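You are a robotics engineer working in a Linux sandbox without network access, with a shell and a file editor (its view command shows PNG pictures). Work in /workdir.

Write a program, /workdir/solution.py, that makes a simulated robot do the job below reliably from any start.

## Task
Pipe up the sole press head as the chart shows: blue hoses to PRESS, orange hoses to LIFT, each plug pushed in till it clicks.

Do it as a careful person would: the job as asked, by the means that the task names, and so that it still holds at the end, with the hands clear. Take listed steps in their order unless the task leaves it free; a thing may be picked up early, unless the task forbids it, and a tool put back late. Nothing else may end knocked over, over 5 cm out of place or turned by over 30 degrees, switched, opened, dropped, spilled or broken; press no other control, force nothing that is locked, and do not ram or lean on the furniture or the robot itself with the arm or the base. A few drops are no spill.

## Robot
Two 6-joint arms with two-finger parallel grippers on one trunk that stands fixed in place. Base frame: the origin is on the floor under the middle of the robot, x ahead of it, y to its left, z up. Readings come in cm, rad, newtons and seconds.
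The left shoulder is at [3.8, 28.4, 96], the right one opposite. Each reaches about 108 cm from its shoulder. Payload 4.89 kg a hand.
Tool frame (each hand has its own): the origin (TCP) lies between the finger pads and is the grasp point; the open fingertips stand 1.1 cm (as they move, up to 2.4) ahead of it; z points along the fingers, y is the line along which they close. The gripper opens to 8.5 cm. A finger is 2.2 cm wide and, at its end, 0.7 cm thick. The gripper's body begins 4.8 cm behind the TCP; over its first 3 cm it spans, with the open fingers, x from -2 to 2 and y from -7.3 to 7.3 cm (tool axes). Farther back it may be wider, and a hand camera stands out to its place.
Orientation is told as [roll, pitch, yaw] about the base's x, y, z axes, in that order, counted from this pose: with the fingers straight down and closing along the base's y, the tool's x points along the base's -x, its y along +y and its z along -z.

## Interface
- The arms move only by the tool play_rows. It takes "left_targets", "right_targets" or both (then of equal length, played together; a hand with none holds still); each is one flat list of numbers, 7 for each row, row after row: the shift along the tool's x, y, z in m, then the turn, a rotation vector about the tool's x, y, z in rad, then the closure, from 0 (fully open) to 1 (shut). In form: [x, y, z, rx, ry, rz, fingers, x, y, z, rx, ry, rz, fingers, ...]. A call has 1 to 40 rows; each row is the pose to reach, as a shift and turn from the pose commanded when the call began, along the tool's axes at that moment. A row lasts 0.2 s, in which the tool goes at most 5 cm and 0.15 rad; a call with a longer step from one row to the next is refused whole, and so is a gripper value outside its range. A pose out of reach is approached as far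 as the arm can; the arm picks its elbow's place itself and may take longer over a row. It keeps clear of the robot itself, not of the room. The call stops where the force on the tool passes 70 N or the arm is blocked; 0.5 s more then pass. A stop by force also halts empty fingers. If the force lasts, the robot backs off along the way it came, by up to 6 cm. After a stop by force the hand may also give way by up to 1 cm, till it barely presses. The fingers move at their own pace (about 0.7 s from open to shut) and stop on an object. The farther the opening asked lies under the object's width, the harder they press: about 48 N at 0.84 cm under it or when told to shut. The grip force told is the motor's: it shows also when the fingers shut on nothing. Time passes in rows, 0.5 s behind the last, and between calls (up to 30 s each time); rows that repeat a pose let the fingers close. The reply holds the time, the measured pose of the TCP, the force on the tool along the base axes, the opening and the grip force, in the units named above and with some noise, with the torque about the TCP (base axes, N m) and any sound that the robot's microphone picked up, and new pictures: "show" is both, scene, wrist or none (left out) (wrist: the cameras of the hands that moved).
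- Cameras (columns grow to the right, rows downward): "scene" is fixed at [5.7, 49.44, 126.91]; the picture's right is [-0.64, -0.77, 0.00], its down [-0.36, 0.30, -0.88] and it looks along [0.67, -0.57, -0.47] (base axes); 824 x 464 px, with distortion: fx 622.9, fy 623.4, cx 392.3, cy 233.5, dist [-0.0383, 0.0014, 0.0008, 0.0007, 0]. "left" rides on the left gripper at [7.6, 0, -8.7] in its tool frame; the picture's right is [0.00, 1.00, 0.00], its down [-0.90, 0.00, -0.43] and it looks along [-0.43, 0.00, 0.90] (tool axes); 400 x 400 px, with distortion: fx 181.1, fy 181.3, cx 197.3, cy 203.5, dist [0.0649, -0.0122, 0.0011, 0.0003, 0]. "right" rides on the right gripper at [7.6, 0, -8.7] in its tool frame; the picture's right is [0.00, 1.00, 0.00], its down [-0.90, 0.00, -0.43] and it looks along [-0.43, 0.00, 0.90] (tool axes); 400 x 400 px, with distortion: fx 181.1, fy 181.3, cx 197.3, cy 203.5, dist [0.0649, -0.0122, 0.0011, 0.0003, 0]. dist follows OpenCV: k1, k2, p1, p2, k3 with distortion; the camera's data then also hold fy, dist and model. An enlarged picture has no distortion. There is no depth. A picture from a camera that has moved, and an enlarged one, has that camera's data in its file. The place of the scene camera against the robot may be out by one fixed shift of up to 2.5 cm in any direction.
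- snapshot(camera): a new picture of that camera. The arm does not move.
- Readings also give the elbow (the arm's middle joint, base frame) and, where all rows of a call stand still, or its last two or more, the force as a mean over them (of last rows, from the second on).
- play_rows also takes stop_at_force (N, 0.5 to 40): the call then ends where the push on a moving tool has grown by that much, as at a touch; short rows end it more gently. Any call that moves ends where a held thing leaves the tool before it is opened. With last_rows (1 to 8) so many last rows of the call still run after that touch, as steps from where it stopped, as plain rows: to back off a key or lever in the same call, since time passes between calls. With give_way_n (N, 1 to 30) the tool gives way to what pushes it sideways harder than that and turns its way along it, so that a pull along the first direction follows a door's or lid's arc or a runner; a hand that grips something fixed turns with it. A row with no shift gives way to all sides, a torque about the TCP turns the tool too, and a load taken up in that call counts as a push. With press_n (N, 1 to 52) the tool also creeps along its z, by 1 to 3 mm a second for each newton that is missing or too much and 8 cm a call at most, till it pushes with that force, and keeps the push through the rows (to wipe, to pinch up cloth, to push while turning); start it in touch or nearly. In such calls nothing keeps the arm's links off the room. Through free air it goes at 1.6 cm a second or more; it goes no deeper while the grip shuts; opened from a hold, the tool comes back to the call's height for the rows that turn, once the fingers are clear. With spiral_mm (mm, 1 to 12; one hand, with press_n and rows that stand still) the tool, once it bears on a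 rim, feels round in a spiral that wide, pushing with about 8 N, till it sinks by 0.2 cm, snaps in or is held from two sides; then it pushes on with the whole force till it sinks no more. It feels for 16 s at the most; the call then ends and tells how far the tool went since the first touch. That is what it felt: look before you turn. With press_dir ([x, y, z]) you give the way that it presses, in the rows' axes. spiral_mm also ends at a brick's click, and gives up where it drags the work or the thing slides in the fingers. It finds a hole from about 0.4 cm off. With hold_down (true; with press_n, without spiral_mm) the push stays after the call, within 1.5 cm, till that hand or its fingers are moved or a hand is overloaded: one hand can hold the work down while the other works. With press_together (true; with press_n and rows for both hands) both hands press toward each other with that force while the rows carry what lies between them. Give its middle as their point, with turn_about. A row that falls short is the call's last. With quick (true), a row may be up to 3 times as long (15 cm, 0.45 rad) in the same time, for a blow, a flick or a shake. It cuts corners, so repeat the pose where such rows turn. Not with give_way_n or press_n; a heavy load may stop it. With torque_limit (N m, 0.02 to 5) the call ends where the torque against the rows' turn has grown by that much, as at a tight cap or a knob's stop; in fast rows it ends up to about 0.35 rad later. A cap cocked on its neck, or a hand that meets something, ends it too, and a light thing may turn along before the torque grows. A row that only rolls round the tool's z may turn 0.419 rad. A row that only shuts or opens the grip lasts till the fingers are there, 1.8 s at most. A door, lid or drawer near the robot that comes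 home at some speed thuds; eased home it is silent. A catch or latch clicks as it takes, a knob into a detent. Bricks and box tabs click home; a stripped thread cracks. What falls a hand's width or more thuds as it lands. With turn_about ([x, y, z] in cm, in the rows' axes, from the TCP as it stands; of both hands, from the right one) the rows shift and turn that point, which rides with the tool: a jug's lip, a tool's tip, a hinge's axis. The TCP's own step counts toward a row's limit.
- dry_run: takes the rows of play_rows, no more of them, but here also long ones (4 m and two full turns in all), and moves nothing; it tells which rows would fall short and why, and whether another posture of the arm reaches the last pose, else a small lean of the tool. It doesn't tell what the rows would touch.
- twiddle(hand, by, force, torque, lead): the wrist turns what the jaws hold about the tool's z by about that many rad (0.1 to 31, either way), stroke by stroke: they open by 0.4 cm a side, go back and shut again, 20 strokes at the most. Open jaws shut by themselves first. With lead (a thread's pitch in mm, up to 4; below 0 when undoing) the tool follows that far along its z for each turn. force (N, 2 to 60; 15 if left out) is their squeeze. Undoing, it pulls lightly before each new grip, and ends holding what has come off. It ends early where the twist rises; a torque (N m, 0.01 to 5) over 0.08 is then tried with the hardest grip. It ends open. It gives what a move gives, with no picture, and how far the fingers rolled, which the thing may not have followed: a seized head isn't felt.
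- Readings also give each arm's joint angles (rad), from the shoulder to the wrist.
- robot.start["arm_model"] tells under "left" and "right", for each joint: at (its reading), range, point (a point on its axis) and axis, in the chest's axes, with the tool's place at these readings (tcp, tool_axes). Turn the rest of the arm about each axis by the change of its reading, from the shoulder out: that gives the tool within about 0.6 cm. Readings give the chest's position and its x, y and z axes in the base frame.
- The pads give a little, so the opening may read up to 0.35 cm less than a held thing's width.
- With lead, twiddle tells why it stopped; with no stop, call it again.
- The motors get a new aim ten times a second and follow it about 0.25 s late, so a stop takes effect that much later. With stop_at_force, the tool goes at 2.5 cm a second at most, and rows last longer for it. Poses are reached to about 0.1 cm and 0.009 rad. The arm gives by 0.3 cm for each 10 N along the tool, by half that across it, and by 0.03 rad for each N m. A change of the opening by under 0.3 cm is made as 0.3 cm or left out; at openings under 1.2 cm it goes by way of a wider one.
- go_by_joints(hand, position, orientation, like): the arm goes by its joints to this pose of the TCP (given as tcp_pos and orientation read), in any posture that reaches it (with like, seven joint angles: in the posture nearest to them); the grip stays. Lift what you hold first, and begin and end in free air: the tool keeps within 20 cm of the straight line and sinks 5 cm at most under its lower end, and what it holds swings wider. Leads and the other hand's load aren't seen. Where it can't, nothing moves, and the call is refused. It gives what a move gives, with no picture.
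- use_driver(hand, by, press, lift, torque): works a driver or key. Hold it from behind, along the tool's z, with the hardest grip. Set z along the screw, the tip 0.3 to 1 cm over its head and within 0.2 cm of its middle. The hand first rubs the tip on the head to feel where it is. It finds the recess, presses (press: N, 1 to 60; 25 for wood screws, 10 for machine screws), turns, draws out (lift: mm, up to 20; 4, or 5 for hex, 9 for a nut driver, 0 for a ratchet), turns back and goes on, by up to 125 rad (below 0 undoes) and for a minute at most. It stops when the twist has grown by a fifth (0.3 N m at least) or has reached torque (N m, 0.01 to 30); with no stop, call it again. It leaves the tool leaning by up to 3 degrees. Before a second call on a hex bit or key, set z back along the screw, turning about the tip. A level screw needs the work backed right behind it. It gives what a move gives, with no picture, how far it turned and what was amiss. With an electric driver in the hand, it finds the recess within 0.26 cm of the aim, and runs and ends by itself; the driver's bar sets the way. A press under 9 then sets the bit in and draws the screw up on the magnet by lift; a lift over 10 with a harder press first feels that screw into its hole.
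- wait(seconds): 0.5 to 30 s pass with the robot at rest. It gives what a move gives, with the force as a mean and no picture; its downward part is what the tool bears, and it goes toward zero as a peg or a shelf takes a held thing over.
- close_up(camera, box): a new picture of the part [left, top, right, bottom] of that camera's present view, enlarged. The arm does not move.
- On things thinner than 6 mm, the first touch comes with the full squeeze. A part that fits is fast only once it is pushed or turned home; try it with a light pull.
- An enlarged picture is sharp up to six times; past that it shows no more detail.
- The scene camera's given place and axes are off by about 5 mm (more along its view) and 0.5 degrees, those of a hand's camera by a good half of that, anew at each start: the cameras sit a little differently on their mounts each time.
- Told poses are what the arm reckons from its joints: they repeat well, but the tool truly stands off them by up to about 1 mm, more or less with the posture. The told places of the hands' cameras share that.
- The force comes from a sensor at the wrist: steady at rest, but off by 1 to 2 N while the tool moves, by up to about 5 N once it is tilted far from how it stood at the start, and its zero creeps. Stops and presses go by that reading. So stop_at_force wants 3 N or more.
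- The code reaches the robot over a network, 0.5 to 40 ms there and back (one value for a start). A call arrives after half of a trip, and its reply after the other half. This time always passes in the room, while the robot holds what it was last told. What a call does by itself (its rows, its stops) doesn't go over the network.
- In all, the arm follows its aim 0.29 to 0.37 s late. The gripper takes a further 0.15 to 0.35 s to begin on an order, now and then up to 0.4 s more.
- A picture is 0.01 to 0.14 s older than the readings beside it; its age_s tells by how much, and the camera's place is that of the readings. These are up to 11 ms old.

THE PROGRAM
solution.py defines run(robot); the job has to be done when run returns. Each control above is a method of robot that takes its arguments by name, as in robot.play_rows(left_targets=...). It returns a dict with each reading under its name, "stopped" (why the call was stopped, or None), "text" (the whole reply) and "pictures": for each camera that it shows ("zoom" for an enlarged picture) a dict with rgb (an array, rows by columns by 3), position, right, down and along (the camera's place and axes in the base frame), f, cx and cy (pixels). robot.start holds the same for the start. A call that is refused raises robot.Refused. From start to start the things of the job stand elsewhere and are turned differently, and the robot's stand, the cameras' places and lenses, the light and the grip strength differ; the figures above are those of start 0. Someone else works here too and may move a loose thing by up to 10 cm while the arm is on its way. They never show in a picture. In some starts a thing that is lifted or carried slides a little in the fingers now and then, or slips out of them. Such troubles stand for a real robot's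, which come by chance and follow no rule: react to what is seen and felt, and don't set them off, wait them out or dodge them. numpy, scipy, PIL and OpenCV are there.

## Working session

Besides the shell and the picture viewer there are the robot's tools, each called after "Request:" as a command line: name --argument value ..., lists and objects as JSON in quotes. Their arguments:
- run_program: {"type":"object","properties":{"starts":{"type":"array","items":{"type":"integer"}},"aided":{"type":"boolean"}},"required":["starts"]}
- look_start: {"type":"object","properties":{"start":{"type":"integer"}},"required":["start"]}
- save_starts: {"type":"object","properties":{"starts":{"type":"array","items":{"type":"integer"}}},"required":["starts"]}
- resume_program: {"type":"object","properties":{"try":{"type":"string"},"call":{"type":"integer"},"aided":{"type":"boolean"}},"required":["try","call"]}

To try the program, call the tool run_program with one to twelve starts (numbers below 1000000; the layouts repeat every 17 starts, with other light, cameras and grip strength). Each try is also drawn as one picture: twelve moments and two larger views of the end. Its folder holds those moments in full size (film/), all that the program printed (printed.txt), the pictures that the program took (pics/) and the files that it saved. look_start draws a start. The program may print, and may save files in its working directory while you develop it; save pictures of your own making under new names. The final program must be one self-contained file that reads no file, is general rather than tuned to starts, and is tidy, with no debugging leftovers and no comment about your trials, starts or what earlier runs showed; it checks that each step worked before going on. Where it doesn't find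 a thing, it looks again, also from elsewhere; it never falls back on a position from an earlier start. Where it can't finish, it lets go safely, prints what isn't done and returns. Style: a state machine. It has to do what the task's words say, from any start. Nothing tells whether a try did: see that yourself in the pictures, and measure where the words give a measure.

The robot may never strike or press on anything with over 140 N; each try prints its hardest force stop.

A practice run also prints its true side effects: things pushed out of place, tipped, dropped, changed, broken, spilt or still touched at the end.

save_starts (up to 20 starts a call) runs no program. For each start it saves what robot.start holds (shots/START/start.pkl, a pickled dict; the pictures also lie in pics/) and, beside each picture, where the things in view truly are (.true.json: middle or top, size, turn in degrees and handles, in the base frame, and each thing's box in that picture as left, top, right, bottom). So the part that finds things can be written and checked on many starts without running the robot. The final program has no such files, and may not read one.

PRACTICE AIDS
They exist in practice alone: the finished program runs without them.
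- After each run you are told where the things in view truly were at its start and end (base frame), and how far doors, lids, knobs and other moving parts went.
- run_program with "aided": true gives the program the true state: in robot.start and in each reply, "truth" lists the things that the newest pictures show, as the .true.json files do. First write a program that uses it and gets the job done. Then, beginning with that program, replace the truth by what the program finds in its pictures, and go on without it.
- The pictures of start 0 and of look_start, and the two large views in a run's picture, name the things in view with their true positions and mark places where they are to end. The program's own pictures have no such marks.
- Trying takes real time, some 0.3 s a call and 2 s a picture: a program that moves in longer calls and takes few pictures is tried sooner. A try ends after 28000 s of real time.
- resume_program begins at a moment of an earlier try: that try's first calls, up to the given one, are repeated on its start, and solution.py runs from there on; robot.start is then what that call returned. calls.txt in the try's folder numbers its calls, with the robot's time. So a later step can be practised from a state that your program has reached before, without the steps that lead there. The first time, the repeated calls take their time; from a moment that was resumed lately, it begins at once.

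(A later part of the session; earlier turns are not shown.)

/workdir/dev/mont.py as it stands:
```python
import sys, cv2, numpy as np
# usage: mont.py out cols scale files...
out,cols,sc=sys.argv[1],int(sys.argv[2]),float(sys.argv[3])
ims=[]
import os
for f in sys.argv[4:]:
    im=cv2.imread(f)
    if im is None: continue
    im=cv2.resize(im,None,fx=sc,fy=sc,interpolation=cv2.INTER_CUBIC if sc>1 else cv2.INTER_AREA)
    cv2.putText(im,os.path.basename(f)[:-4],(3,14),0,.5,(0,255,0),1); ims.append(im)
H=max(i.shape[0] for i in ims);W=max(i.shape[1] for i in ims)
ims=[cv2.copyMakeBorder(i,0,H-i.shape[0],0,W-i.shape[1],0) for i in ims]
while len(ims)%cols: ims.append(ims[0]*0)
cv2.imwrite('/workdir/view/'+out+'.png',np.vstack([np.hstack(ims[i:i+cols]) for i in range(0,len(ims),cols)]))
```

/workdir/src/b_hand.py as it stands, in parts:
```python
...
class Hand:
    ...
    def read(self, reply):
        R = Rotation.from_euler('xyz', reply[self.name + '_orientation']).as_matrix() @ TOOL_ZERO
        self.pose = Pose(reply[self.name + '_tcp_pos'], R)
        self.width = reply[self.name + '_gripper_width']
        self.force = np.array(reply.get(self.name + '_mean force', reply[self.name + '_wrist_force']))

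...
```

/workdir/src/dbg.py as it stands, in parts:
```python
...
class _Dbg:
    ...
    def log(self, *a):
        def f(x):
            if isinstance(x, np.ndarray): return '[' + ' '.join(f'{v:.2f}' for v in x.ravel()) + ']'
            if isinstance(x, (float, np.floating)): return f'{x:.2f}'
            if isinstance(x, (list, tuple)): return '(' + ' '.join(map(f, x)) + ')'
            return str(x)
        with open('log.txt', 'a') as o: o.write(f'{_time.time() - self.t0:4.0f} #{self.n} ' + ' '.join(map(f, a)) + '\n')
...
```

View /workdir/view/m.png

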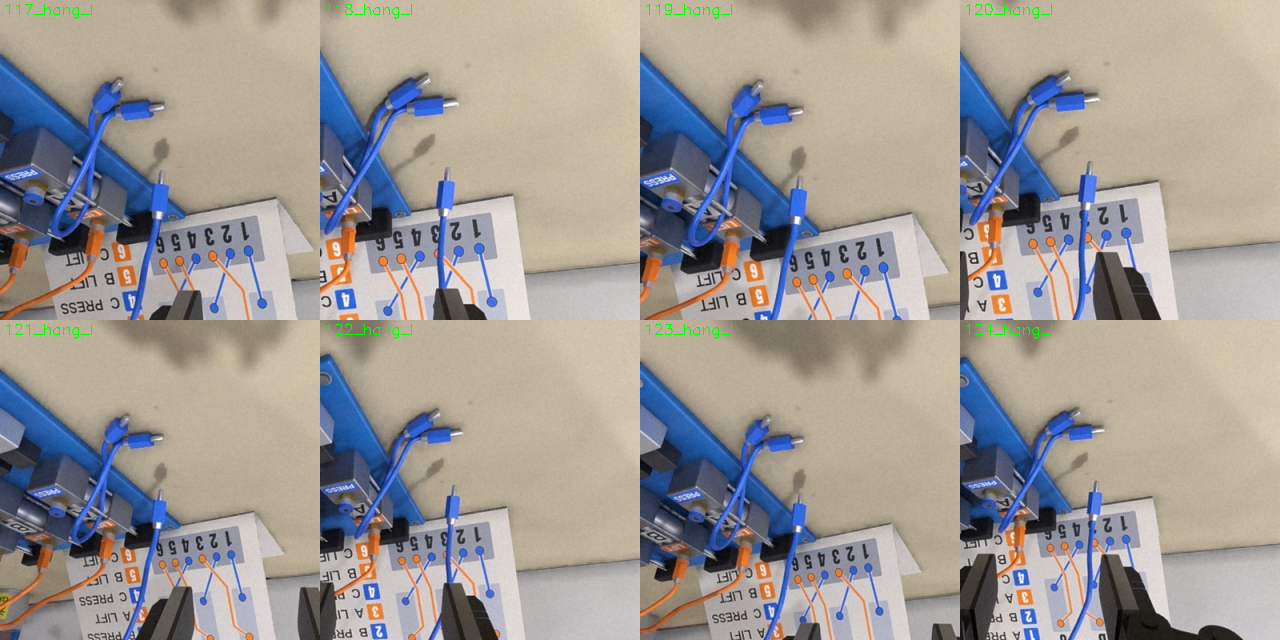

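Request:
run_program --starts '[103,105,106,108,109,111,112,113,115,116,117,118]' --aided true

```text
start 103: the program ran to its end; ended at 999 s after 552 calls; force stops 0; side effects: none; picture: runs/017_start103/film.png
truly, at the start (base frame, cm): blue air hose middle [72.5, 34.6, 74.4]; blue hose plug middle [65.5, 26.5, 74.7], turned -144.0 degrees; blue hose plug middle [70.0, 24.1, 74.7], turned -71.0 degrees; blue air hose middle [78.2, -32.9, 74.4]; blue hose plug middle [76.3, -22.5, 74.7], turned -124.0 degrees; blue hose plug middle [81.2, -22.7, 74.7], turned -47.0 degrees; orange air hose middle [81.2, 37.5, 74.4]; orange hose plug middle [75.3, 28.6, 74.7], turned -58.0 degrees; orange hose plug middle [79.9, 26.8, 74.7], turned -111.0 degrees; blue air hose middle [84.7, 30.6, 74.4]; blue hose plug middle [81.0, 20.1, 74.7], turned 20.0 degrees; blue hose plug middle [85.9, 21.2, 74.7], turned -149.0 degrees; orange air hose middle [67.1, -30.7, 74.4]; orange hose plug middle [65.8, -20.2, 74.7], turned -53.0 degrees; orange hose plug middle [70.8, -20.7, 74.7], turned -79.0 degrees; orange air hose middle [91.9, -34.7, 74.4]
truly, at the end (base frame, cm): blue air hose middle [74.0, 5.8, 90.9]; blue hose plug middle [68.5, 6.6, 80.7], turned 111.0 degrees; blue hose plug middle [77.5, 0.0, 82.3], turned -48.0 degrees; blue air hose middle [71.5, 10.3, 91.5]; blue hose plug middle [77.5, 12.0, 82.3], turned 122.0 degrees; blue hose plug middle [68.5, 11.0, 80.7], turned 158.0 degrees; orange air hose middle [78.4, 4.8, 89.6]; orange hose plug middle [86.0, 12.0, 82.3], turned 35.0 degrees; orange hose plug middle [68.5, 2.2, 80.7], turned -141.0 degrees; blue air hose middle [74.4, -3.4, 89.7]; blue hose plug middle [77.5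, -12.0, 82.3], turned 17.0 degrees; blue hose plug middle [68.5, -2.2, 80.7], turned -40.0 degrees; orange air hose middle [77.1, -13.1, 90.8]; orange hose plug middle [68.5, -11.0, 80.7], turned -159.0 degrees; orange hose plug middle [86.0, -12.0, 82.3], turned -83.0 degrees; orange air hose middle [78.9, -7.0, 87.6]

start 105: the program ran to its end; ended at 1055 s after 548 calls; force stops 0; side effects: none; picture: runs/017_start105/film.png
truly, at the start (base frame, cm): blue air hose middle [76.1, 38.5, 74.6]; blue hose plug middle [70.8, 29.2, 74.7], turned 160.0 degrees; blue hose plug middle [75.5, 27.8, 74.7], turned -110.0 degrees; blue air hose middle [79.8, -35.6, 74.4]; blue hose plug middle [79.3, -25.0, 74.7], turned -132.0 degrees; blue hose plug middle [84.2, -25.9, 74.7], turned -54.0 degrees; orange air hose middle [81.7, 38.5, 74.6]; orange hose plug middle [79.8, 28.0, 74.7], turned -1.0 degrees; orange hose plug middle [84.7, 28.3, 74.7], turned 11.0 degrees; blue air hose middle [101.6, 33.9, 74.4]; blue hose plug middle [98.6, 23.6, 74.7], turned -121.0 degrees; blue hose plug middle [103.6, 23.3, 74.7], turned -46.0 degrees; orange air hose middle [70.9, -32.1, 74.4]; orange hose plug middle [69.8, -21.5, 74.7], turned -55.0 degrees; orange hose plug middle [74.8, -22.2, 74.7], turned -80.0 degrees; orange air hose middle [103.8, -34.0, 74.4]
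truly, at the end (base frame, cm): blue air hose middle [75.7, -9.2, 85.7]; blue hose plug middle [73.5, -2.2, 80.7], turned 114.0 degrees; blue hose plug middle [82.5, -12.0, 82.3], turned -56.0 degrees; blue air hose middle [79.1, 6.2, 90.7]; blue hose plug middle [82.5, 0.0, 82.3], turned 147.0 degrees; blue hose plug middle [73.5, 6.6, 80.8], turned -42.0 degrees; orange air hose middle [82.0, 7.9, 90.5]; orange hose plug middle [73.5, 2.2, 80.7], turned -25.0 degrees; orange hose plug middle [91.0, 12.0, 82.3], turned -62.0 degrees; blue air hose middle [77.9, 10.6, 91.6]; blue hose plug middle [82.5, 12.0, 82.3], turned 41.0 degrees; blue hose plug middle [73.5, 11.0, 80.7], turned -138.0 degrees; orange air hose middle [81.9, -13.2, 90.7]; orange hose plug middle [73.5, -11.0, 80.7], turned -152.0 degrees; orange hose plug middle [91.0, -12.0, 82.3], turned -96.0 degrees; orange air hose middle [83.9, -7.1, 87.4]

start 106: the program ran to its end; ended at 1050 s after 558 calls; force stops 0; side effects: none; picture: runs/017_start106/film.png
truly, at the start (base frame, cm): blue air hose middle [77.0, 39.2, 74.7]; blue hose plug middle [71.0, 30.6, 74.7], turned 156.0 degrees; blue hose plug middle [75.5, 28.3, 74.7], turned -113.0 degrees; blue air hose middle [78.5, -28.5, 74.4]; blue hose plug middle [79.9, -17.9, 74.7], turned -142.0 degrees; blue hose plug middle [84.6, -19.7, 74.7], turned -65.0 degrees; orange air hose middle [81.2, 39.7, 74.4]; orange hose plug middle [81.6, 29.3, 74.7], turned -55.0 degrees; orange hose plug middle [85.4, 29.9, 74.7], turned 7.0 degrees; blue air hose middle [99.6, 39.4, 74.4]; blue hose plug middle [97.7, 28.9, 74.7], turned -115.0 degrees; blue hose plug middle [102.7, 29.2, 74.7], turned -40.0 degrees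; orange air hose middle [69.3, -29.8, 74.4]; orange hose plug middle [69.9, -19.2, 74.7], turned -63.0 degrees; orange hose plug middle [74.7, -20.6, 74.7], turned -89.0 degrees; orange air hose middle [97.3, -30.3, 74.4]
truly, at the end (base frame, cm): blue air hose middle [78.9, 11.0, 90.9]; blue hose plug middle [73.5, 11.6, 80.7], turned 125.0 degrees; blue hose plug middle [82.5, 5.0, 82.3], turned -47.0 degrees; blue air hose middle [76.6, 15.2, 91.5]; blue hose plug middle [82.5, 17.0, 82.3], turned 124.0 degrees; blue hose plug middle [73.5, 16.0, 80.7], turned -178.0 degrees; orange air hose middle [83.3, -0.7, 89.8]; orange hose plug middle [91.0, 5.0, 82.3], turned 59.0 degrees; orange hose plug middle [73.5, -1.6, 80.7], turned -128.0 degrees; blue air hose middle [73.7, -4.4, 88.9]; blue hose plug middle [73.5, 2.8, 80.7], turned 139.0 degrees; blue hose plug middle [82.5, -7.0, 82.3], turned -58.0 degrees; orange air hose middle [82.1, -6.8, 90.9]; orange hose plug middle [73.5, -6.0, 80.7], turned -155.0 degrees; orange hose plug middle [91.0, -7.0, 82.3], turned -97.0 degrees; orange air hose middle [83.4, 9.6, 89.4]

start 108: the program ran to its end; ended at 1005 s after 529 calls; force stops 0; side effects: none; picture: runs/017_start108/film.png
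truly, at the start (base frame, cm): blue air hose middle [76.7, 27.2, 74.4]; blue hose plug middle [69.2, 19.5, 74.7], turned -125.0 degrees; blue hose plug middle [73.5, 16.9, 74.7], turned 25.0 degrees; blue air hose middle [81.9, -38.1, 74.6]; blue hose plug middle [79.6, -27.6, 74.7], turned 146.0 degrees; blue hose plug middle [84.6, -27.9, 74.7], turned 167.0 degrees; orange air hose middle [77.8, 28.9, 74.9]; orange hose plug middle [79.0, 18.2, 74.7], turned -70.0 degrees; orange hose plug middle [83.7, 20.0, 74.7], turned -71.0 degrees; blue air hose middle [91.7, 30.5, 74.4]; blue hose plug middle [94.8, 20.3, 74.7], turned -89.0 degrees; blue hose plug middle [99.1, 22.8, 74.7], turned -14.0 degrees; orange air hose middle [78.5, -45.8, 74.4]; orange hose plug middle [76.5, -35.4, 74.7], turned -54.0 degrees; orange hose plug middle [81.5, -35.6, 74.7], turned -7.0 degrees; orange air hose middle [99.5, -40.6, 74.4]
truly, at the end (base frame, cm): blue air hose middle [78.0, 4.8, 91.4]; blue hose plug middle [82.5, 7.0, 82.3], turned 33.0 degrees; blue hose plug middle [73.5, 6.0, 80.7], turned -139.0 degrees; blue air hose middle [79.1, 0.1, 91.2]; blue hose plug middle [82.5, -5.0, 82.3], turned 134.0 degrees; blue hose plug middle [73.5, 1.6, 80.7], turned -41.0 degrees; orange air hose middle [81.8, -7.1, 90.7]; orange hose plug middle [73.5, -11.6, 80.7], turned -22.0 degrees; orange hose plug middle [91.0, -5.0, 82.3], turned -74.0 degrees; blue air hose middle [74.1, -13.8, 89.6]; blue hose plug middle [73.5, -7.2, 80.7], turned 122.0 degrees; blue hose plug middle [82.5, -17.0, 82.3], turned -60.0 degrees; orange air hose middle [83.6, -0.7, 89.2]; orange hose plug middle [73.5, -2.8, 80.7], turned 57.0 degrees; orange hose plug middle [91.0, 7.0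, 82.4], turned -117.0 degrees; orange air hose middle [82.4, -14.6, 90.4]

start 109: the program ran to its end; ended at 441 s after 262 calls; force stops 0; side effects: none; picture: runs/017_start109/film.png
truly, at the start (base frame, cm): blue air hose middle [68.4, 38.8, 74.4]; blue hose plug middle [65.0, 28.7, 74.7], turned -123.0 degrees; blue hose plug middle [70.0, 28.2, 74.7], turned -48.0 degrees; blue air hose middle [73.5, -25.8, 74.4]; blue hose plug middle [74.4, -15.2, 74.7], turned -140.0 degrees; blue hose plug middle [79.1, -16.8, 74.7], turned -62.0 degrees; orange air hose middle [79.3, 36.8, 74.4]; orange hose plug middle [75.3, 26.9, 74.7], turned -53.0 degrees; orange hose plug middle [80.2, 26.1, 74.7], turned -73.0 degrees; blue air hose middle [86.1, 40.9, 74.4]; blue hose plug middle [86.3, 30.2, 74.7], turned -104.0 degrees; blue hose plug middle [91.1, 31.4, 74.7], turned -29.0 degrees; orange air hose middle [64.0, -24.6, 74.4]; orange hose plug middle [65.2, -14.0, 74.7], turned -66.0 degrees; orange hose plug middle [69.9, -15.7, 74.7], turned -91.0 degrees; orange air hose middle [87.7, -25.3, 74.4]
truly, at the end (base frame, cm): blue air hose middle [74.3, 10.9, 90.8]; blue hose plug middle [68.5, 11.6, 80.7], turned 113.0 degrees; blue hose plug middle [77.5, 5.0, 82.3], turned -58.0 degrees; blue air hose middle [85.2, -28.3, 74.9]; blue hose plug middle [77.3, -21.9, 74.7], turned 168.0 degrees; blue hose plug middle [76.1, -23.2, 74.8], turned -41.0 degrees; orange air hose middle [79.2, 36.8, 74.4]; orange hose plug middle [75.3, 26.9, 74.7], turned -92.0 degrees; orange hose plug middle [80.2, 26.1, 74.7], turned 161.0 degrees; blue air hose middle [73.0, 15.5, 91.6]; blue hose plug middle [77.5, 17.0, 82.3], turned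 38.0 degrees; blue hose plug middle [68.5, 16.0, 80.7], turned -127.0 degrees; orange air hose middle [64.0, -24.6, 74.4]; orange hose plug middle [65.2, -14.0, 74.7], turned -66.0 degrees; orange hose plug middle [69.9, -15.7, 74.7], turned -91.0 degrees; orange air hose middle [87.7, -25.3, 74.4]
Not done: port 3 to A LIFT.
Not done: port 4 to C PRESS.
Not done: port 5 to B LIFT.
Not done: port 6 to C LIFT.

start 111: the program ran to its end; ended at 1006 s after 550 calls; force stops 0; side effects: none; picture: runs/017_start111/film.png
truly, at the start (base frame, cm): blue air hose middle [66.4, 32.9, 74.5]; blue hose plug middle [67.6, 22.1, 74.7], turned -170.0 degrees; blue hose plug middle [72.4, 24.1, 74.7], turned -70.0 degrees; blue air hose middle [75.6, -39.9, 74.6]; blue hose plug middle [75.9, -29.2, 74.7], turned -105.0 degrees; blue hose plug middle [80.7, -30.6, 74.7], turned 177.0 degrees; orange air hose middle [72.2, 24.6, 74.4]; orange hose plug middle [68.2, 14.7, 74.7], turned -96.0 degrees; orange hose plug middle [73.2, 14.0, 74.7], turned 75.0 degrees; blue air hose middle [89.0, 25.0, 74.4]; blue hose plug middle [86.0, 14.8, 74.7], turned -122.0 degrees; blue hose plug middle [91.0, 14.5, 74.7], turned -47.0 degrees; orange air hose middle [70.9, -38.1, 74.6]; orange hose plug middle [64.7, -29.8, 74.7], turned -153.0 degrees; orange hose plug middle [68.9, -27.4, 74.7], turned -150.0 degrees; orange air hose middle [97.9, -36.4, 74.4]
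truly, at the end (base frame, cm): blue air hose middle [73.0, 6.3, 91.7]; blue hose plug middle [77.5, 7.0, 82.3], turned 33.0 degrees; blue hose plug middle [68.5, 6.0, 80.7], turned -174.0 degrees; blue air hose middle [71.0, -14.9, 84.9]; blue hose plug middle [77.5, -17.0, 82.3], turned 145.0 degrees; blue hose plug middle [68.5, -7.2, 80.7], turned -44.0 degrees; orange air hose middle [78.1, -0.1, 89.8]; orange hose plug middle [86.0, 7.0, 82.3], turned 27.0 degrees; orange hose plug middle [68.5, -2.8, 80.8], turned -139.0 degrees; blue air hose middle [72.6, 0.0, 91.4]; blue hose plug middle [77.5, -5.0, 82.3], turned 50.0 degrees; blue hose plug middle [68.5, 1.6, 80.7], turned -18.0 degrees; orange air hose middle [77.6, -14.4, 90.3]; orange hose plug middle [86.0, -17.0, 82.3], turned 152.0 degrees; orange hose plug middle [68.5, -16.0, 80.7], turned -49.0 degrees; orange air hose middle [78.5, -12.0, 88.5]

start 112: the program ran to its end; ended at 978 s after 535 calls; force stops 0; side effects: none; picture: runs/017_start112/film.png
truly, at the start (base frame, cm): blue air hose middle [73.1, 32.1, 74.4]; blue hose plug middle [71.0, 21.6, 74.7], turned -116.0 degrees; blue hose plug middle [76.0, 21.8, 74.7], turned -41.0 degrees; blue air hose middle [87.3, -33.7, 74.6]; blue hose plug middle [80.3, -25.7, 74.7], turned 174.0 degrees; blue hose plug middle [84.8, -23.4, 74.7], turned 179.0 degrees; orange air hose middle [84.5, 32.9, 74.4]; orange hose plug middle [81.3, 22.6, 74.7], turned -2.0 degrees; orange hose plug middle [86.0, 22.4, 74.7], turned -56.0 degrees; blue air hose middle [94.9, 36.6, 74.4]; blue hose plug middle [91.5, 26.4, 74.7], turned 165.0 degrees; blue hose plug middle [97.2, 26.1, 74.7], turned -35.0 degrees; orange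 air hose middle [77.7, -29.8, 74.4]; orange hose plug middle [71.7, -21.0, 74.7], turned -20.0 degrees; orange hose plug middle [76.3, -19.3, 74.7], turned -54.0 degrees; orange air hose middle [92.2, -34.6, 74.5]
truly, at the end (base frame, cm): blue air hose middle [79.0, 5.8, 90.9]; blue hose plug middle [73.5, 6.6, 80.7], turned 114.0 degrees; blue hose plug middle [82.5, 0.0, 82.3], turned -46.0 degrees; blue air hose middle [76.0, -11.4, 85.9]; blue hose plug middle [82.5, -12.0, 82.3], turned 138.0 degrees; blue hose plug middle [73.5, -2.2, 80.7], turned -41.0 degrees; orange air hose middle [83.5, 4.6, 89.4]; orange hose plug middle [91.0, 12.0, 82.3], turned 21.0 degrees; orange hose plug middle [73.5, 2.2, 80.7], turned -139.0 degrees; blue air hose middle [78.0, 10.6, 91.6]; blue hose plug middle [82.5, 12.0, 82.3], turned 38.0 degrees; blue hose plug middle [73.5, 11.0, 80.7], turned -139.0 degrees; orange air hose middle [83.7, -7.0, 88.5]; orange hose plug middle [73.5, -6.6, 80.7], turned 69.0 degrees; orange hose plug middle [91.0, 0.0, 82.3], turned -121.0 degrees; orange air hose middle [82.0, -13.0, 90.8]

start 113: the program ran to its end; ended at 1039 s after 549 calls; force stops 0; side effects: none; picture: runs/017_start113/film.png
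truly, at the start (base frame, cm): blue air hose middle [74.8, 20.3, 74.4]; blue hose plug middle [69.8, 10.8, 74.7], turned -131.0 degrees; blue hose plug middle [74.7, 9.6, 74.7], turned -57.0 degrees; blue air hose middle [80.6, -46.4, 74.4]; blue hose plug middle [79.6, -35.7, 74.7], turned -129.0 degrees; blue hose plug middle [84.5, -36.4, 74.7], turned -49.0 degrees; orange air hose middle [82.3, 21.6, 74.6]; orange hose plug middle [80.0, 11.1, 74.7], turned 176.0 degrees; orange hose plug middle [85.0, 11.3, 74.7], turned 154.0 degrees; blue air hose middle [88.4, 19.3, 74.6]; blue hose plug middle [92.3, 9.3, 74.7], turned -23.0 degrees; blue hose plug middle [95.9, 11.9, 74.7], turned 37.0 degrees; orange air hose middle [71.6, -46.3, 74.4]; orange hose plug middle [68.5, -36.1, 74.7], turned -43.0 degrees; orange hose plug middle [73.5, -35.8, 74.7], turned -69.0 degrees; orange air hose middle [88.1, -39.8, 74.4]
truly, at the end (base frame, cm): blue air hose middle [78.6, -4.5, 91.1]; blue hose plug middle [73.5, -3.4, 80.7], turned 104.0 degrees; blue hose plug middle [82.5, -10.0, 82.3], turned -48.0 degrees; blue air hose middle [78.0, -0.2, 91.4]; blue hose plug middle [73.5, 1.0, 80.7], turned 39.0 degrees; blue hose plug middle [82.5, 2.0, 82.3], turned -122.0 degrees; orange air hose middle [82.7, -18.8, 89.9]; orange hose plug middle [91.0, -22.0, 82.3], turned 123.0 degrees; orange hose plug middle [73.5, -21.0, 80.7], turned -79.0 degrees; blue air hose middle [73.1, -19.5, 88.4]; blue hose plug middle [82.5, -22.0, 82.3], turned 36.0 degrees; blue hose plug middle [73.5, -12.2, 80.7], turned -41.0 degrees; orange air hose middle [83.2, -16.7, 89.0]; orange hose plug middle [73.5, -16.6, 80.7], turned 29.0 degrees; orange hose plug middle [91.0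, -10.0, 82.3], turned -113.0 degrees; orange air hose middle [83.5, -5.5, 89.2]

start 115: the program ran to its end; ended at 1006 s after 550 calls; force stops 0; side effects: none; picture: runs/017_start115/film.png
truly, at the start (base frame, cm): blue air hose middle [66.1, 32.4, 74.4]; blue hose plug middle [64.3, 21.9, 74.7], turned -115.0 degrees; blue hose plug middle [69.3, 22.2, 74.7], turned -40.0 degrees; blue air hose middle [75.6, -30.5, 74.4]; blue hose plug middle [73.6, -20.0, 74.7], turned -84.0 degrees; blue hose plug middle [78.7, -20.2, 74.7], turned -88.0 degrees; orange air hose middle [76.3, 37.1, 74.4]; orange hose plug middle [74.5, 26.5, 74.7], turned -35.0 degrees; orange hose plug middle [79.5, 26.9, 74.7], turned -129.0 degrees; blue air hose middle [82.4, 31.1, 74.4]; blue hose plug middle [83.2, 20.1, 74.7], turned 42.0 degrees; blue hose plug middle [87.5, 22.7, 74.7], turned -123.0 degrees; orange air hose middle [70.6, -40.0, 74.5]; orange hose plug middle [71.8, -28.5, 74.7], turned 51.0 degrees; orange hose plug middle [77.3, -32.5, 74.7], turned -110.0 degrees; orange air hose middle [89.8, -29.8, 74.4]
truly, at the end (base frame, cm): blue air hose middle [74.4, 6.1, 90.7]; blue hose plug middle [68.5, 6.6, 80.8], turned 115.0 degrees; blue hose plug middle [77.5, 0.0, 82.4], turned -59.0 degrees; blue air hose middle [73.9, -5.9, 91.2]; blue hose plug middle [77.5, -12.0, 82.3], turned 143.0 degrees; blue hose plug middle [68.5, -2.2, 80.7], turned -42.0 degrees; orange air hose middle [78.6, -6.5, 88.9]; orange hose plug middle [86.0, 0.0, 82.3], turned 30.0 degrees; orange hose plug middle [68.5, -6.6, 80.7], turned -138.0 degrees; blue air hose middle [74.4, 13.7, 91.2]; blue hose plug middle [68.5, 11.0, 80.7], turned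 -53.0 degrees; blue hose plug middle [77.5, 12.0, 82.4], turned -101.0 degrees; orange air hose middle [77.6, -10.0, 90.5]; orange hose plug middle [68.5, -11.0, 80.7], turned 170.0 degrees; orange hose plug middle [86.0, -12.0, 82.3], turned -59.0 degrees; orange air hose middle [77.2, 6.1, 90.4]

start 116: the program ran to its end; ended at 1016 s after 539 calls; force stops 0; side effects: none; picture: runs/017_start116/film.png
truly, at the start (base frame, cm): blue air hose middle [74.2, 29.6, 74.4]; blue hose plug middle [70.7, 19.4, 74.7], turned -130.0 degrees; blue hose plug middle [75.7, 19.0, 74.7], turned 123.0 degrees; blue air hose middle [87.6, -33.0, 74.4]; blue hose plug middle [80.2, -25.4, 74.7], turned -90.0 degrees; blue hose plug middle [84.5, -22.8, 74.7], turned -13.0 degrees; orange air hose middle [83.3, 30.5, 74.4]; orange hose plug middle [79.6, 20.5, 74.7], turned -51.0 degrees; orange hose plug middle [84.5, 19.9, 74.7], turned -72.0 degrees; blue air hose middle [96.0, 35.0, 74.4]; blue hose plug middle [96.3, 24.3, 74.7], turned -103.0 degrees; blue hose plug middle [101.1, 25.6, 74.7], turned -28.0 degrees; orange air hose middle [67.9, -37.0, 74.4]; orange hose plug middle [68.9, -26.4, 74.7], turned -41.0 degrees; orange hose plug middle [73.6, -28.0, 74.7], turned -93.0 degrees; orange air hose middle [99.6, -30.9, 74.4]
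truly, at the end (base frame, cm): blue air hose middle [78.6, 5.9, 90.9]; blue hose plug middle [73.5, 6.6, 80.7], turned 115.0 degrees; blue hose plug middle [82.5, 0.0, 82.3], turned -46.0 degrees; blue air hose middle [78.5, 9.3, 91.2]; blue hose plug middle [73.5, 11.0, 80.7], turned 68.0 degrees; blue hose plug middle [82.5, 12.0, 82.3], turned -131.0 degrees; orange air hose middle [83.1, -5.7, 89.9]; orange hose plug middle [91.0, 0.0, 82.3], turned 30.0 degrees; orange hose plug middle [73.5, -6.6, 80.7], turned -128.0 degrees; blue air hose middle [73.6, -9.5, 88.7]; blue hose plug middle [73.5, -2.2, 80.7], turned 137.0 degrees; blue hose plug middle [82.5, -12.0, 82.3], turned -60.0 degrees; orange air hose middle [81.9, -12.1, 90.9]; orange hose plug middle [73.5, -11.0, 80.7], turned -158.0 degrees; orange hose plug middle [91.0, -12.0, 82.3], turned -98.0 degrees; orange air hose middle [83.6, 4.5, 89.3]

start 117: the program ran to its end; ended at 1015 s after 549 calls; force stops 0; side effects: none; picture: runs/017_start117/film.png
truly, at the start (base frame, cm): blue air hose middle [72.3, 35.0, 74.8]; blue hose plug middle [64.7, 27.1, 74.7], turned 137.0 degrees; blue hose plug middle [69.1, 25.2, 74.7], turned -126.0 degrees; blue air hose middle [77.5, -34.0, 74.4]; blue hose plug middle [74.1, -23.9, 74.7], turned -115.0 degrees; blue hose plug middle [79.1, -23.5, 74.7], turned -37.0 degrees; orange air hose middle [76.8, 36.6, 74.4]; orange hose plug middle [75.6, 26.0, 74.7], turned 165.0 degrees; orange hose plug middle [80.5, 26.5, 74.7], turned 177.0 degrees; blue air hose middle [98.7, 33.2, 74.4]; blue hose plug middle [95.8, 22.9, 74.7], turned -121.0 degrees; blue hose plug middle [100.8, 22.7, 74.7], turned -46.0 degrees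; orange air hose middle [75.8, -40.7, 74.6]; orange hose plug middle [71.7, -30.9, 74.7], turned 9.0 degrees; orange hose plug middle [76.6, -30.1, 74.7], turned -80.0 degrees; orange air hose middle [90.8, -30.8, 74.4]
truly, at the end (base frame, cm): blue air hose middle [74.2, 5.9, 90.8]; blue hose plug middle [68.5, 6.6, 80.7], turned 112.0 degrees; blue hose plug middle [77.5, 0.0, 82.3], turned -56.0 degrees; blue air hose middle [74.0, -5.8, 91.1]; blue hose plug middle [77.5, -12.0, 82.3], turned 157.0 degrees; blue hose plug middle [68.5, -2.2, 80.7], turned -45.0 degrees; orange air hose middle [78.4, -6.2, 89.3]; orange hose plug middle [86.0, 0.0, 82.3], turned 33.0 degrees; orange hose plug middle [68.5, -6.6, 80.7], turned -139.0 degrees; blue air hose middle [73.0, 10.5, 91.6]; blue hose plug middle [77.5, 12.0, 82.3], turned 45.0 degrees; blue hose plug middle [68.5, 11.0, 80.7], turned -140.0 degrees; orange air hose middle [77.5, -9.7, 90.4]; orange hose plug middle [86.0, -12.0, 82.3], turned 151.0 degrees; orange hose plug middle [68.5, -11.0, 80.7], turned -42.0 degrees; orange air hose middle [76.9, 6.4, 90.5]

start 118: the program ran to its end; ended at 1003 s after 547 calls; force stops 0; side effects: none; picture: runs/017_start118/film.png
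truly, at the start (base frame, cm): blue air hose middle [70.6, 21.9, 74.4]; blue hose plug middle [65.6, 12.4, 74.7], turned -133.0 degrees; blue hose plug middle [70.5, 11.2, 74.7], turned -58.0 degrees; blue air hose middle [80.1, -40.7, 74.4]; blue hose plug middle [75.4, -31.1, 74.7], turned -76.0 degrees; blue hose plug middle [80.3, -30.0, 74.7], turned -97.0 degrees; orange air hose middle [77.7, 23.2, 74.4]; orange hose plug middle [74.8, 12.9, 74.7], turned -46.0 degrees; orange hose plug middle [79.8, 12.7, 74.7], turned -67.0 degrees; blue air hose middle [88.0, 26.7, 74.4]; blue hose plug middle [86.2, 16.2, 74.7], turned -115.0 degrees; blue hose plug middle [91.2, 16.5, 74.7], turned -40.0 degrees; orange air hose middle [66.6, -43.8, 74.4]; orange hose plug middle [64.3, -33.4, 74.7], turned -47.0 degrees; orange hose plug middle [69.3, -33.5, 74.7], turned -73.0 degrees; orange air hose middle [81.4, -45.6, 74.6]
truly, at the end (base frame, cm): blue air hose middle [74.1, -4.4, 91.0]; blue hose plug middle [68.5, -3.4, 80.7], turned 95.0 degrees; blue hose plug middle [77.5, -10.0, 82.4], turned -58.0 degrees; blue air hose middle [69.4, -19.4, 89.5]; blue hose plug middle [77.5, -22.0, 82.3], turned 142.0 degrees; blue hose plug middle [68.5, -12.2, 80.7], turned -43.0 degrees; orange air hose middle [78.6, -16.4, 89.0]; orange hose plug middle [86.0, -10.0, 82.3], turned 15.0 degrees; orange hose plug middle [68.5, -16.6, 80.7], turned -138.0 degrees; blue air hose middle [72.8, 0.3, 91.5]; blue hose plug middle [77.5, 2.0, 82.3], turned 17.0 degrees; blue hose plug middle [68.5, 1.0, 80.7], turned -128.0 degrees; orange air hose middle [76.9, -22.7, 90.8]; orange hose plug middle [68.5, -21.0, 80.7], turned -150.0 degrees; orange hose plug middle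 [86.0, -22.0, 82.3], turned -116.0 degrees; orange air hose middle [78.6, -5.9, 88.9]
```

```bash
cd /workdir; cp -r src dev/src_017; grep -E "TROUBLE|short|pop|thud|bare" runs/017_*/log.txt | cut -c6-250 | awk '{k=$1; c[k]++; if (c[k]<=12) print}'
```

```text
017_start103/log.txt:1761 #160 bare ()
017_start105/log.txt:1867 #161 bare ()
017_start106/log.txt:  24 #7 TROUBLE too few mouths are in sight 0 ((left None False 8.51) (right None False 8.51)) 22.60
017_start106/log.txt:1836 #164   short: stopped in row 4 (left hand): the force on the tool changed by as much as was asked; the commanded pose now lies on the row's line, as far along as the tool got ((left [65.50 -4.40 91.16] [64.09 -4.24 92.5
017_start106/log.txt:1874 #168 bare ()
017_start108/log.txt:1866 #153   short: stopped in row 4 (left hand): the force on the tool changed by as much as was asked; the commanded pose now lies on the row's line, as far along as the tool got ((left [65.32 -14.38 90.80] [63.78 -14.38 92
017_start108/log.txt:1898 #157 bare ()
017_start109/log.txt: 647 #70   short: None ((right [70.56 -22.04 93.27] [72.06 -20.94 90.76] [-2.10 -0.90 1.30]))
017_start109/log.txt: 649 #70 TROUBLE an arm was stopped on its way 0 ((left upright True 1.54) (right None False 4.51)) 398.30
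017_start109/log.txt: 652 #71   short: None ((right [65.75 -19.12 100.93] [65.06 -18.66 104.13] [-1.40 -0.60 0.90]))
017_start109/log.txt: 654 #71 TROUBLE an arm was stopped on its way 1 ((left upright True 1.54) (right None False 4.51)) 401.60
017_start109/log.txt: 655 #72   short: None ((right [65.76 -19.12 100.91] [63.73 -17.87 104.13] [-1.20 -0.50 1.20]))
017_start109/log.txt: 657 #72 TROUBLE an arm was stopped on its way 2 ((left upright True 1.54) (right None False 4.51)) 404.10
017_start109/log.txt: 659 #73   short: None ((right [65.76 -19.12 100.91] [63.73 -17.87 104.13] [-1.30 -0.60 1.20]))
017_start109/log.txt: 660 #73 TROUBLE an arm was stopped on its way 3 ((left upright True 1.54) (right None False 4.51)) 406.60
017_start109/log.txt: 662 #74   short: None ((right [65.76 -19.12 100.91] [63.73 -17.87 104.13] [-1.30 -0.60 0.80]))
017_start109/log.txt: 663 #74 TROUBLE an arm was stopped on its way 4 ((left upright True 1.54) (right None False 4.51)) 409.10
017_start109/log.txt: 665 #75   short: None ((right [65.76 -19.12 100.91] [63.73 -17.87 104.13] [-1.40 -0.70 1.00]))
017_start109/log.txt: 667 #75 TROUBLE an arm was stopped on its way 5 ((left upright True 1.54) (right None False 4.51)) 411.60
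017_start111/log.txt: 638 #66 TROUBLE the hanging plug does not keep still 0 ((left flat False 0.47) (right None False 4.52)) 377.20
017_start111/log.txt:1829 #165 bare ()
017_start112/log.txt:1748 #159 bare ()
017_start113/log.txt:1785 #156   short: stopped in row 4 (left hand): the force on the tool changed by as much as was asked; the commanded pose now lies on the row's line, as far along as the tool got ((left [65.35 -19.41 90.93] [63.94 -19.35 92
017_start113/log.txt:1797 #156   short: stopped in row 2 (left hand): the force on the tool changed by as much as was asked; the commanded pose now lies on the row's line, as far along as the tool got ((left [67.53 -22.40 86.61] [64.77 -24.56 87
017_start113/log.txt:1828 #160 bare ()
017_start115/log.txt:1779 #160 bare ()
017_start116/log.txt:1804 #155   short: stopped in row 3 (left hand): the force on the tool changed by as much as was asked; the commanded pose now lies on the row's line, as far along as the tool got ((left [65.40 -9.51 90.45] [64.92 -9.58 90.5
017_start116/log.txt:1839 #159 bare ()
017_start117/log.txt:  27 #7 TROUBLE too few mouths are in sight 0 ((left None False 8.53) (right None False 8.53)) 24.20
017_start117/log.txt:1717 #165 bare ()
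017_start118/log.txt:1748 #158   short: stopped in row 4 (left hand): the force on the tool changed by as much as was asked; the commanded pose now lies on the row's line, as far along as the tool got ((left [61.00 -19.42 90.84] [59.19 -19.33 92
017_start118/log.txt:1782 #162 bare ()
```

```bash
cd /workdir/dev; python3 mont.py m 4 0.9 $(for s in 105 111 112 106; do ls ../runs/017_start$s/d/*_final_*.jpg | tail -3; done)
```

```text
(no output)
```

View /workdir/view/m.png

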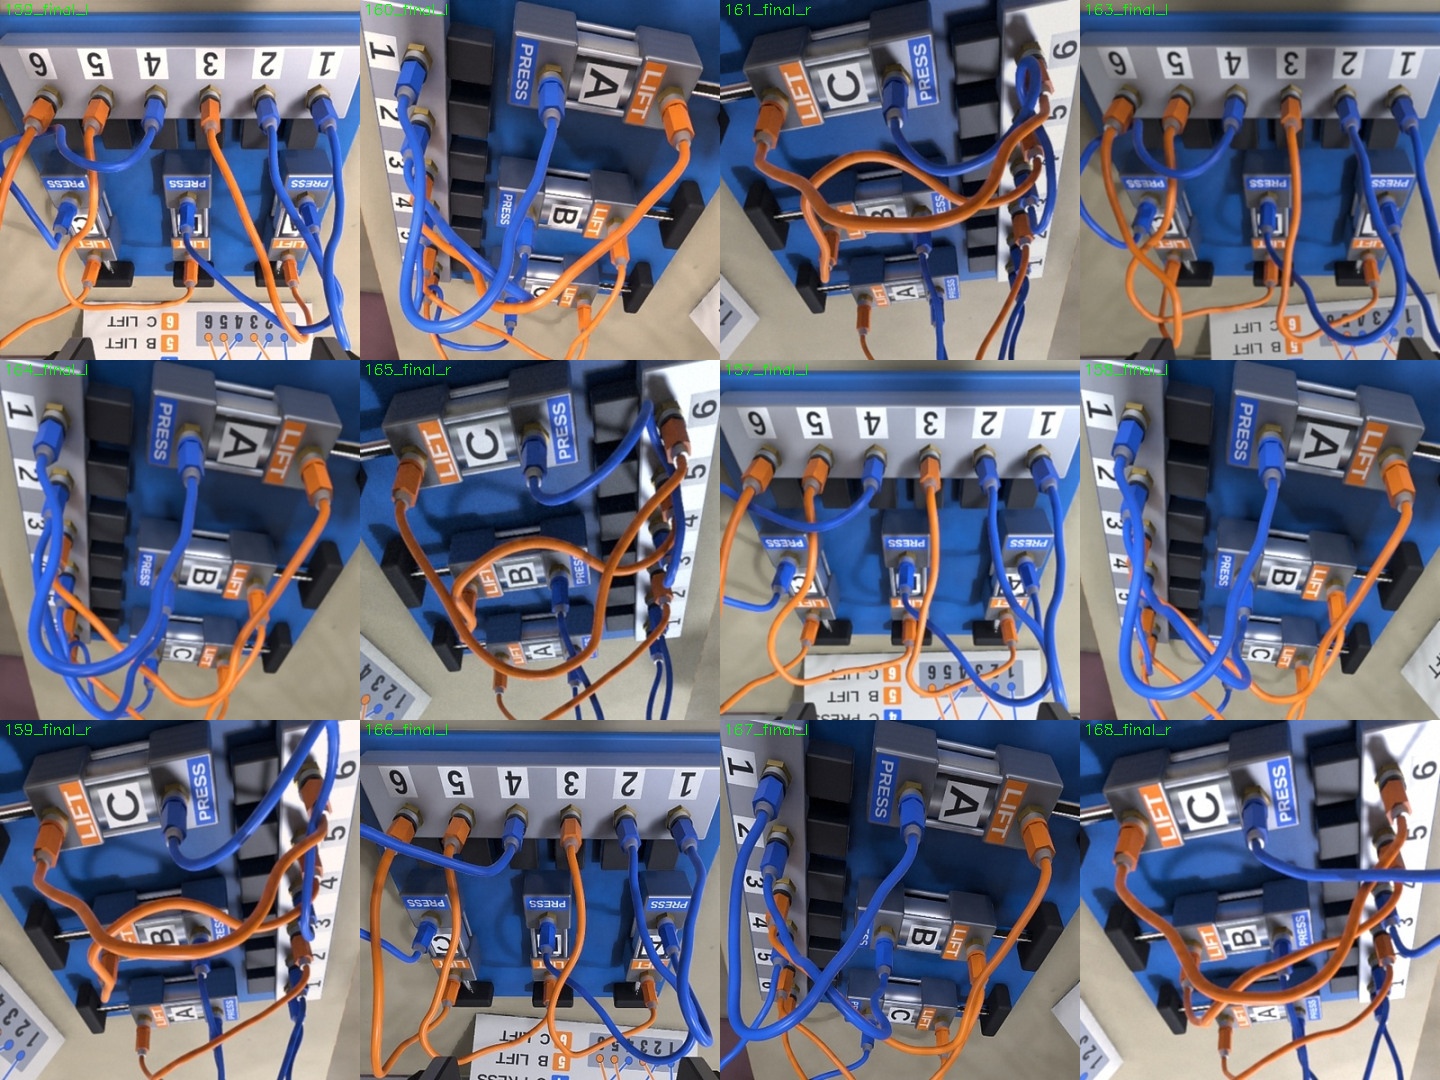

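```bash
cd /workdir/dev; for s in 103 105 106 108 111 112 113 115 116 117 118; do echo -n "$s: "; grep -E "pick (blue|orange)|link \(" ../runs/017_start$s/log.txt | awk '/pick/{printf "%s", substr($5,1,1)} /link/{printf "%s%s ", substr($4,2), $2}'; echo; done; python3 - <<'E'
import glob,re,cv2,numpy as np
rows=[]
for s in (105,106,112,113):
    L=open(f'/workdir/runs/017_start{s}/log.txt').read()
    n=int(re.search(r'#(\d+) link \(4',L).group(1))
    f=[x for x in sorted(glob.glob(f'/workdir/runs/017_start{s}/d/*_in_s.jpg')) if int(x.split('/')[-1][:3])>n][1:]
    ims=[]
    for x in (f+f[-1:]*5)[:5]:
        im=cv2.imread(x)[130:400,240:560].copy(); cv2.putText(im,f'{s} '+x.split('/')[-1][:3],(3,14),0,.5,(0,255,0),1); ims.append(im)
    rows.append(np.hstack(ims))
cv2.imwrite('/workdir/view/m.png',np.vstack(rows))
E
sed -n '/#6[2-9] /,/#72/p' ../runs/017_start109/log.txt | cut -c1-200 | head -30
```

```text
103: l2#24 r5#48 l3#72 r1#97 l4#121 r6#147 
105: r2#24 r5#48 l1#72 l3#98 l4#122 r6#148 
106: l2#32 l5#56 r1#81 l4#105 r3#129 r6#155 
108: r2#24 l5#48 l1#72 r3#96 l4#120 r6#144 
111: l2#24 r5#48 l1#78 l3#102 r4#128 r6#152 
112: l2#24 l1#48 r5#72 l3#96 r4#122 r6#146 
113: l2#24 r1#48 r5#72 r3#96 l4#123 l6#147 
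115: l2#24 l1#48 l5#72 r3#96 r6#123 r4#147 
116: l2#24 l5#48 r1#72 l4#96 r3#120 r6#146 
117: l2#32 l5#56 r3#80 l1#104 r6#128 r4#152 
118: l2#25 l1#49 l5#73 r3#99 r4#123 r6#149 
 598 #63   candidate [1.09 -0.22 0.03] [0.01 -0.10 -1.00] 6.79 0.02
 605 #64   pre [-0.00 0.04 0.01] [0.01 -0.10 -1.00] 6.82 0.06 tilt 45.62 aside 0.26
 610 #66   gauge left 1.54 None score None true ([0.03 0.04 -0.08] 5 5.54)
 610 #66   drop [-5.24 -5.58 30.36]
 610 #66 == pass_over call 207 t 374.00
 627 #67 == take call 211 t 382.00
 643 #70   candidate [0.85 0.27 2.12] [-0.16 -0.05 -0.99] 6.07 0.04
 647 #70   short: None ((right [70.56 -22.04 93.27] [72.06 -20.94 90.76] [-2.10 -0.90 1.30]))
 649 #70 TROUBLE an arm was stopped on its way 0 ((left upright True 1.54) (right None False 4.51)) 398.30
 650 #71 == sort_out call 221 t 398.30
 652 #71   short: None ((right [65.75 -19.12 100.93] [65.06 -18.66 104.13] [-1.40 -0.60 0.90]))
 654 #71 TROUBLE an arm was stopped on its way 1 ((left upright True 1.54) (right None False 4.51)) 401.60
 655 #72 == sort_out call 224 t 401.60
```

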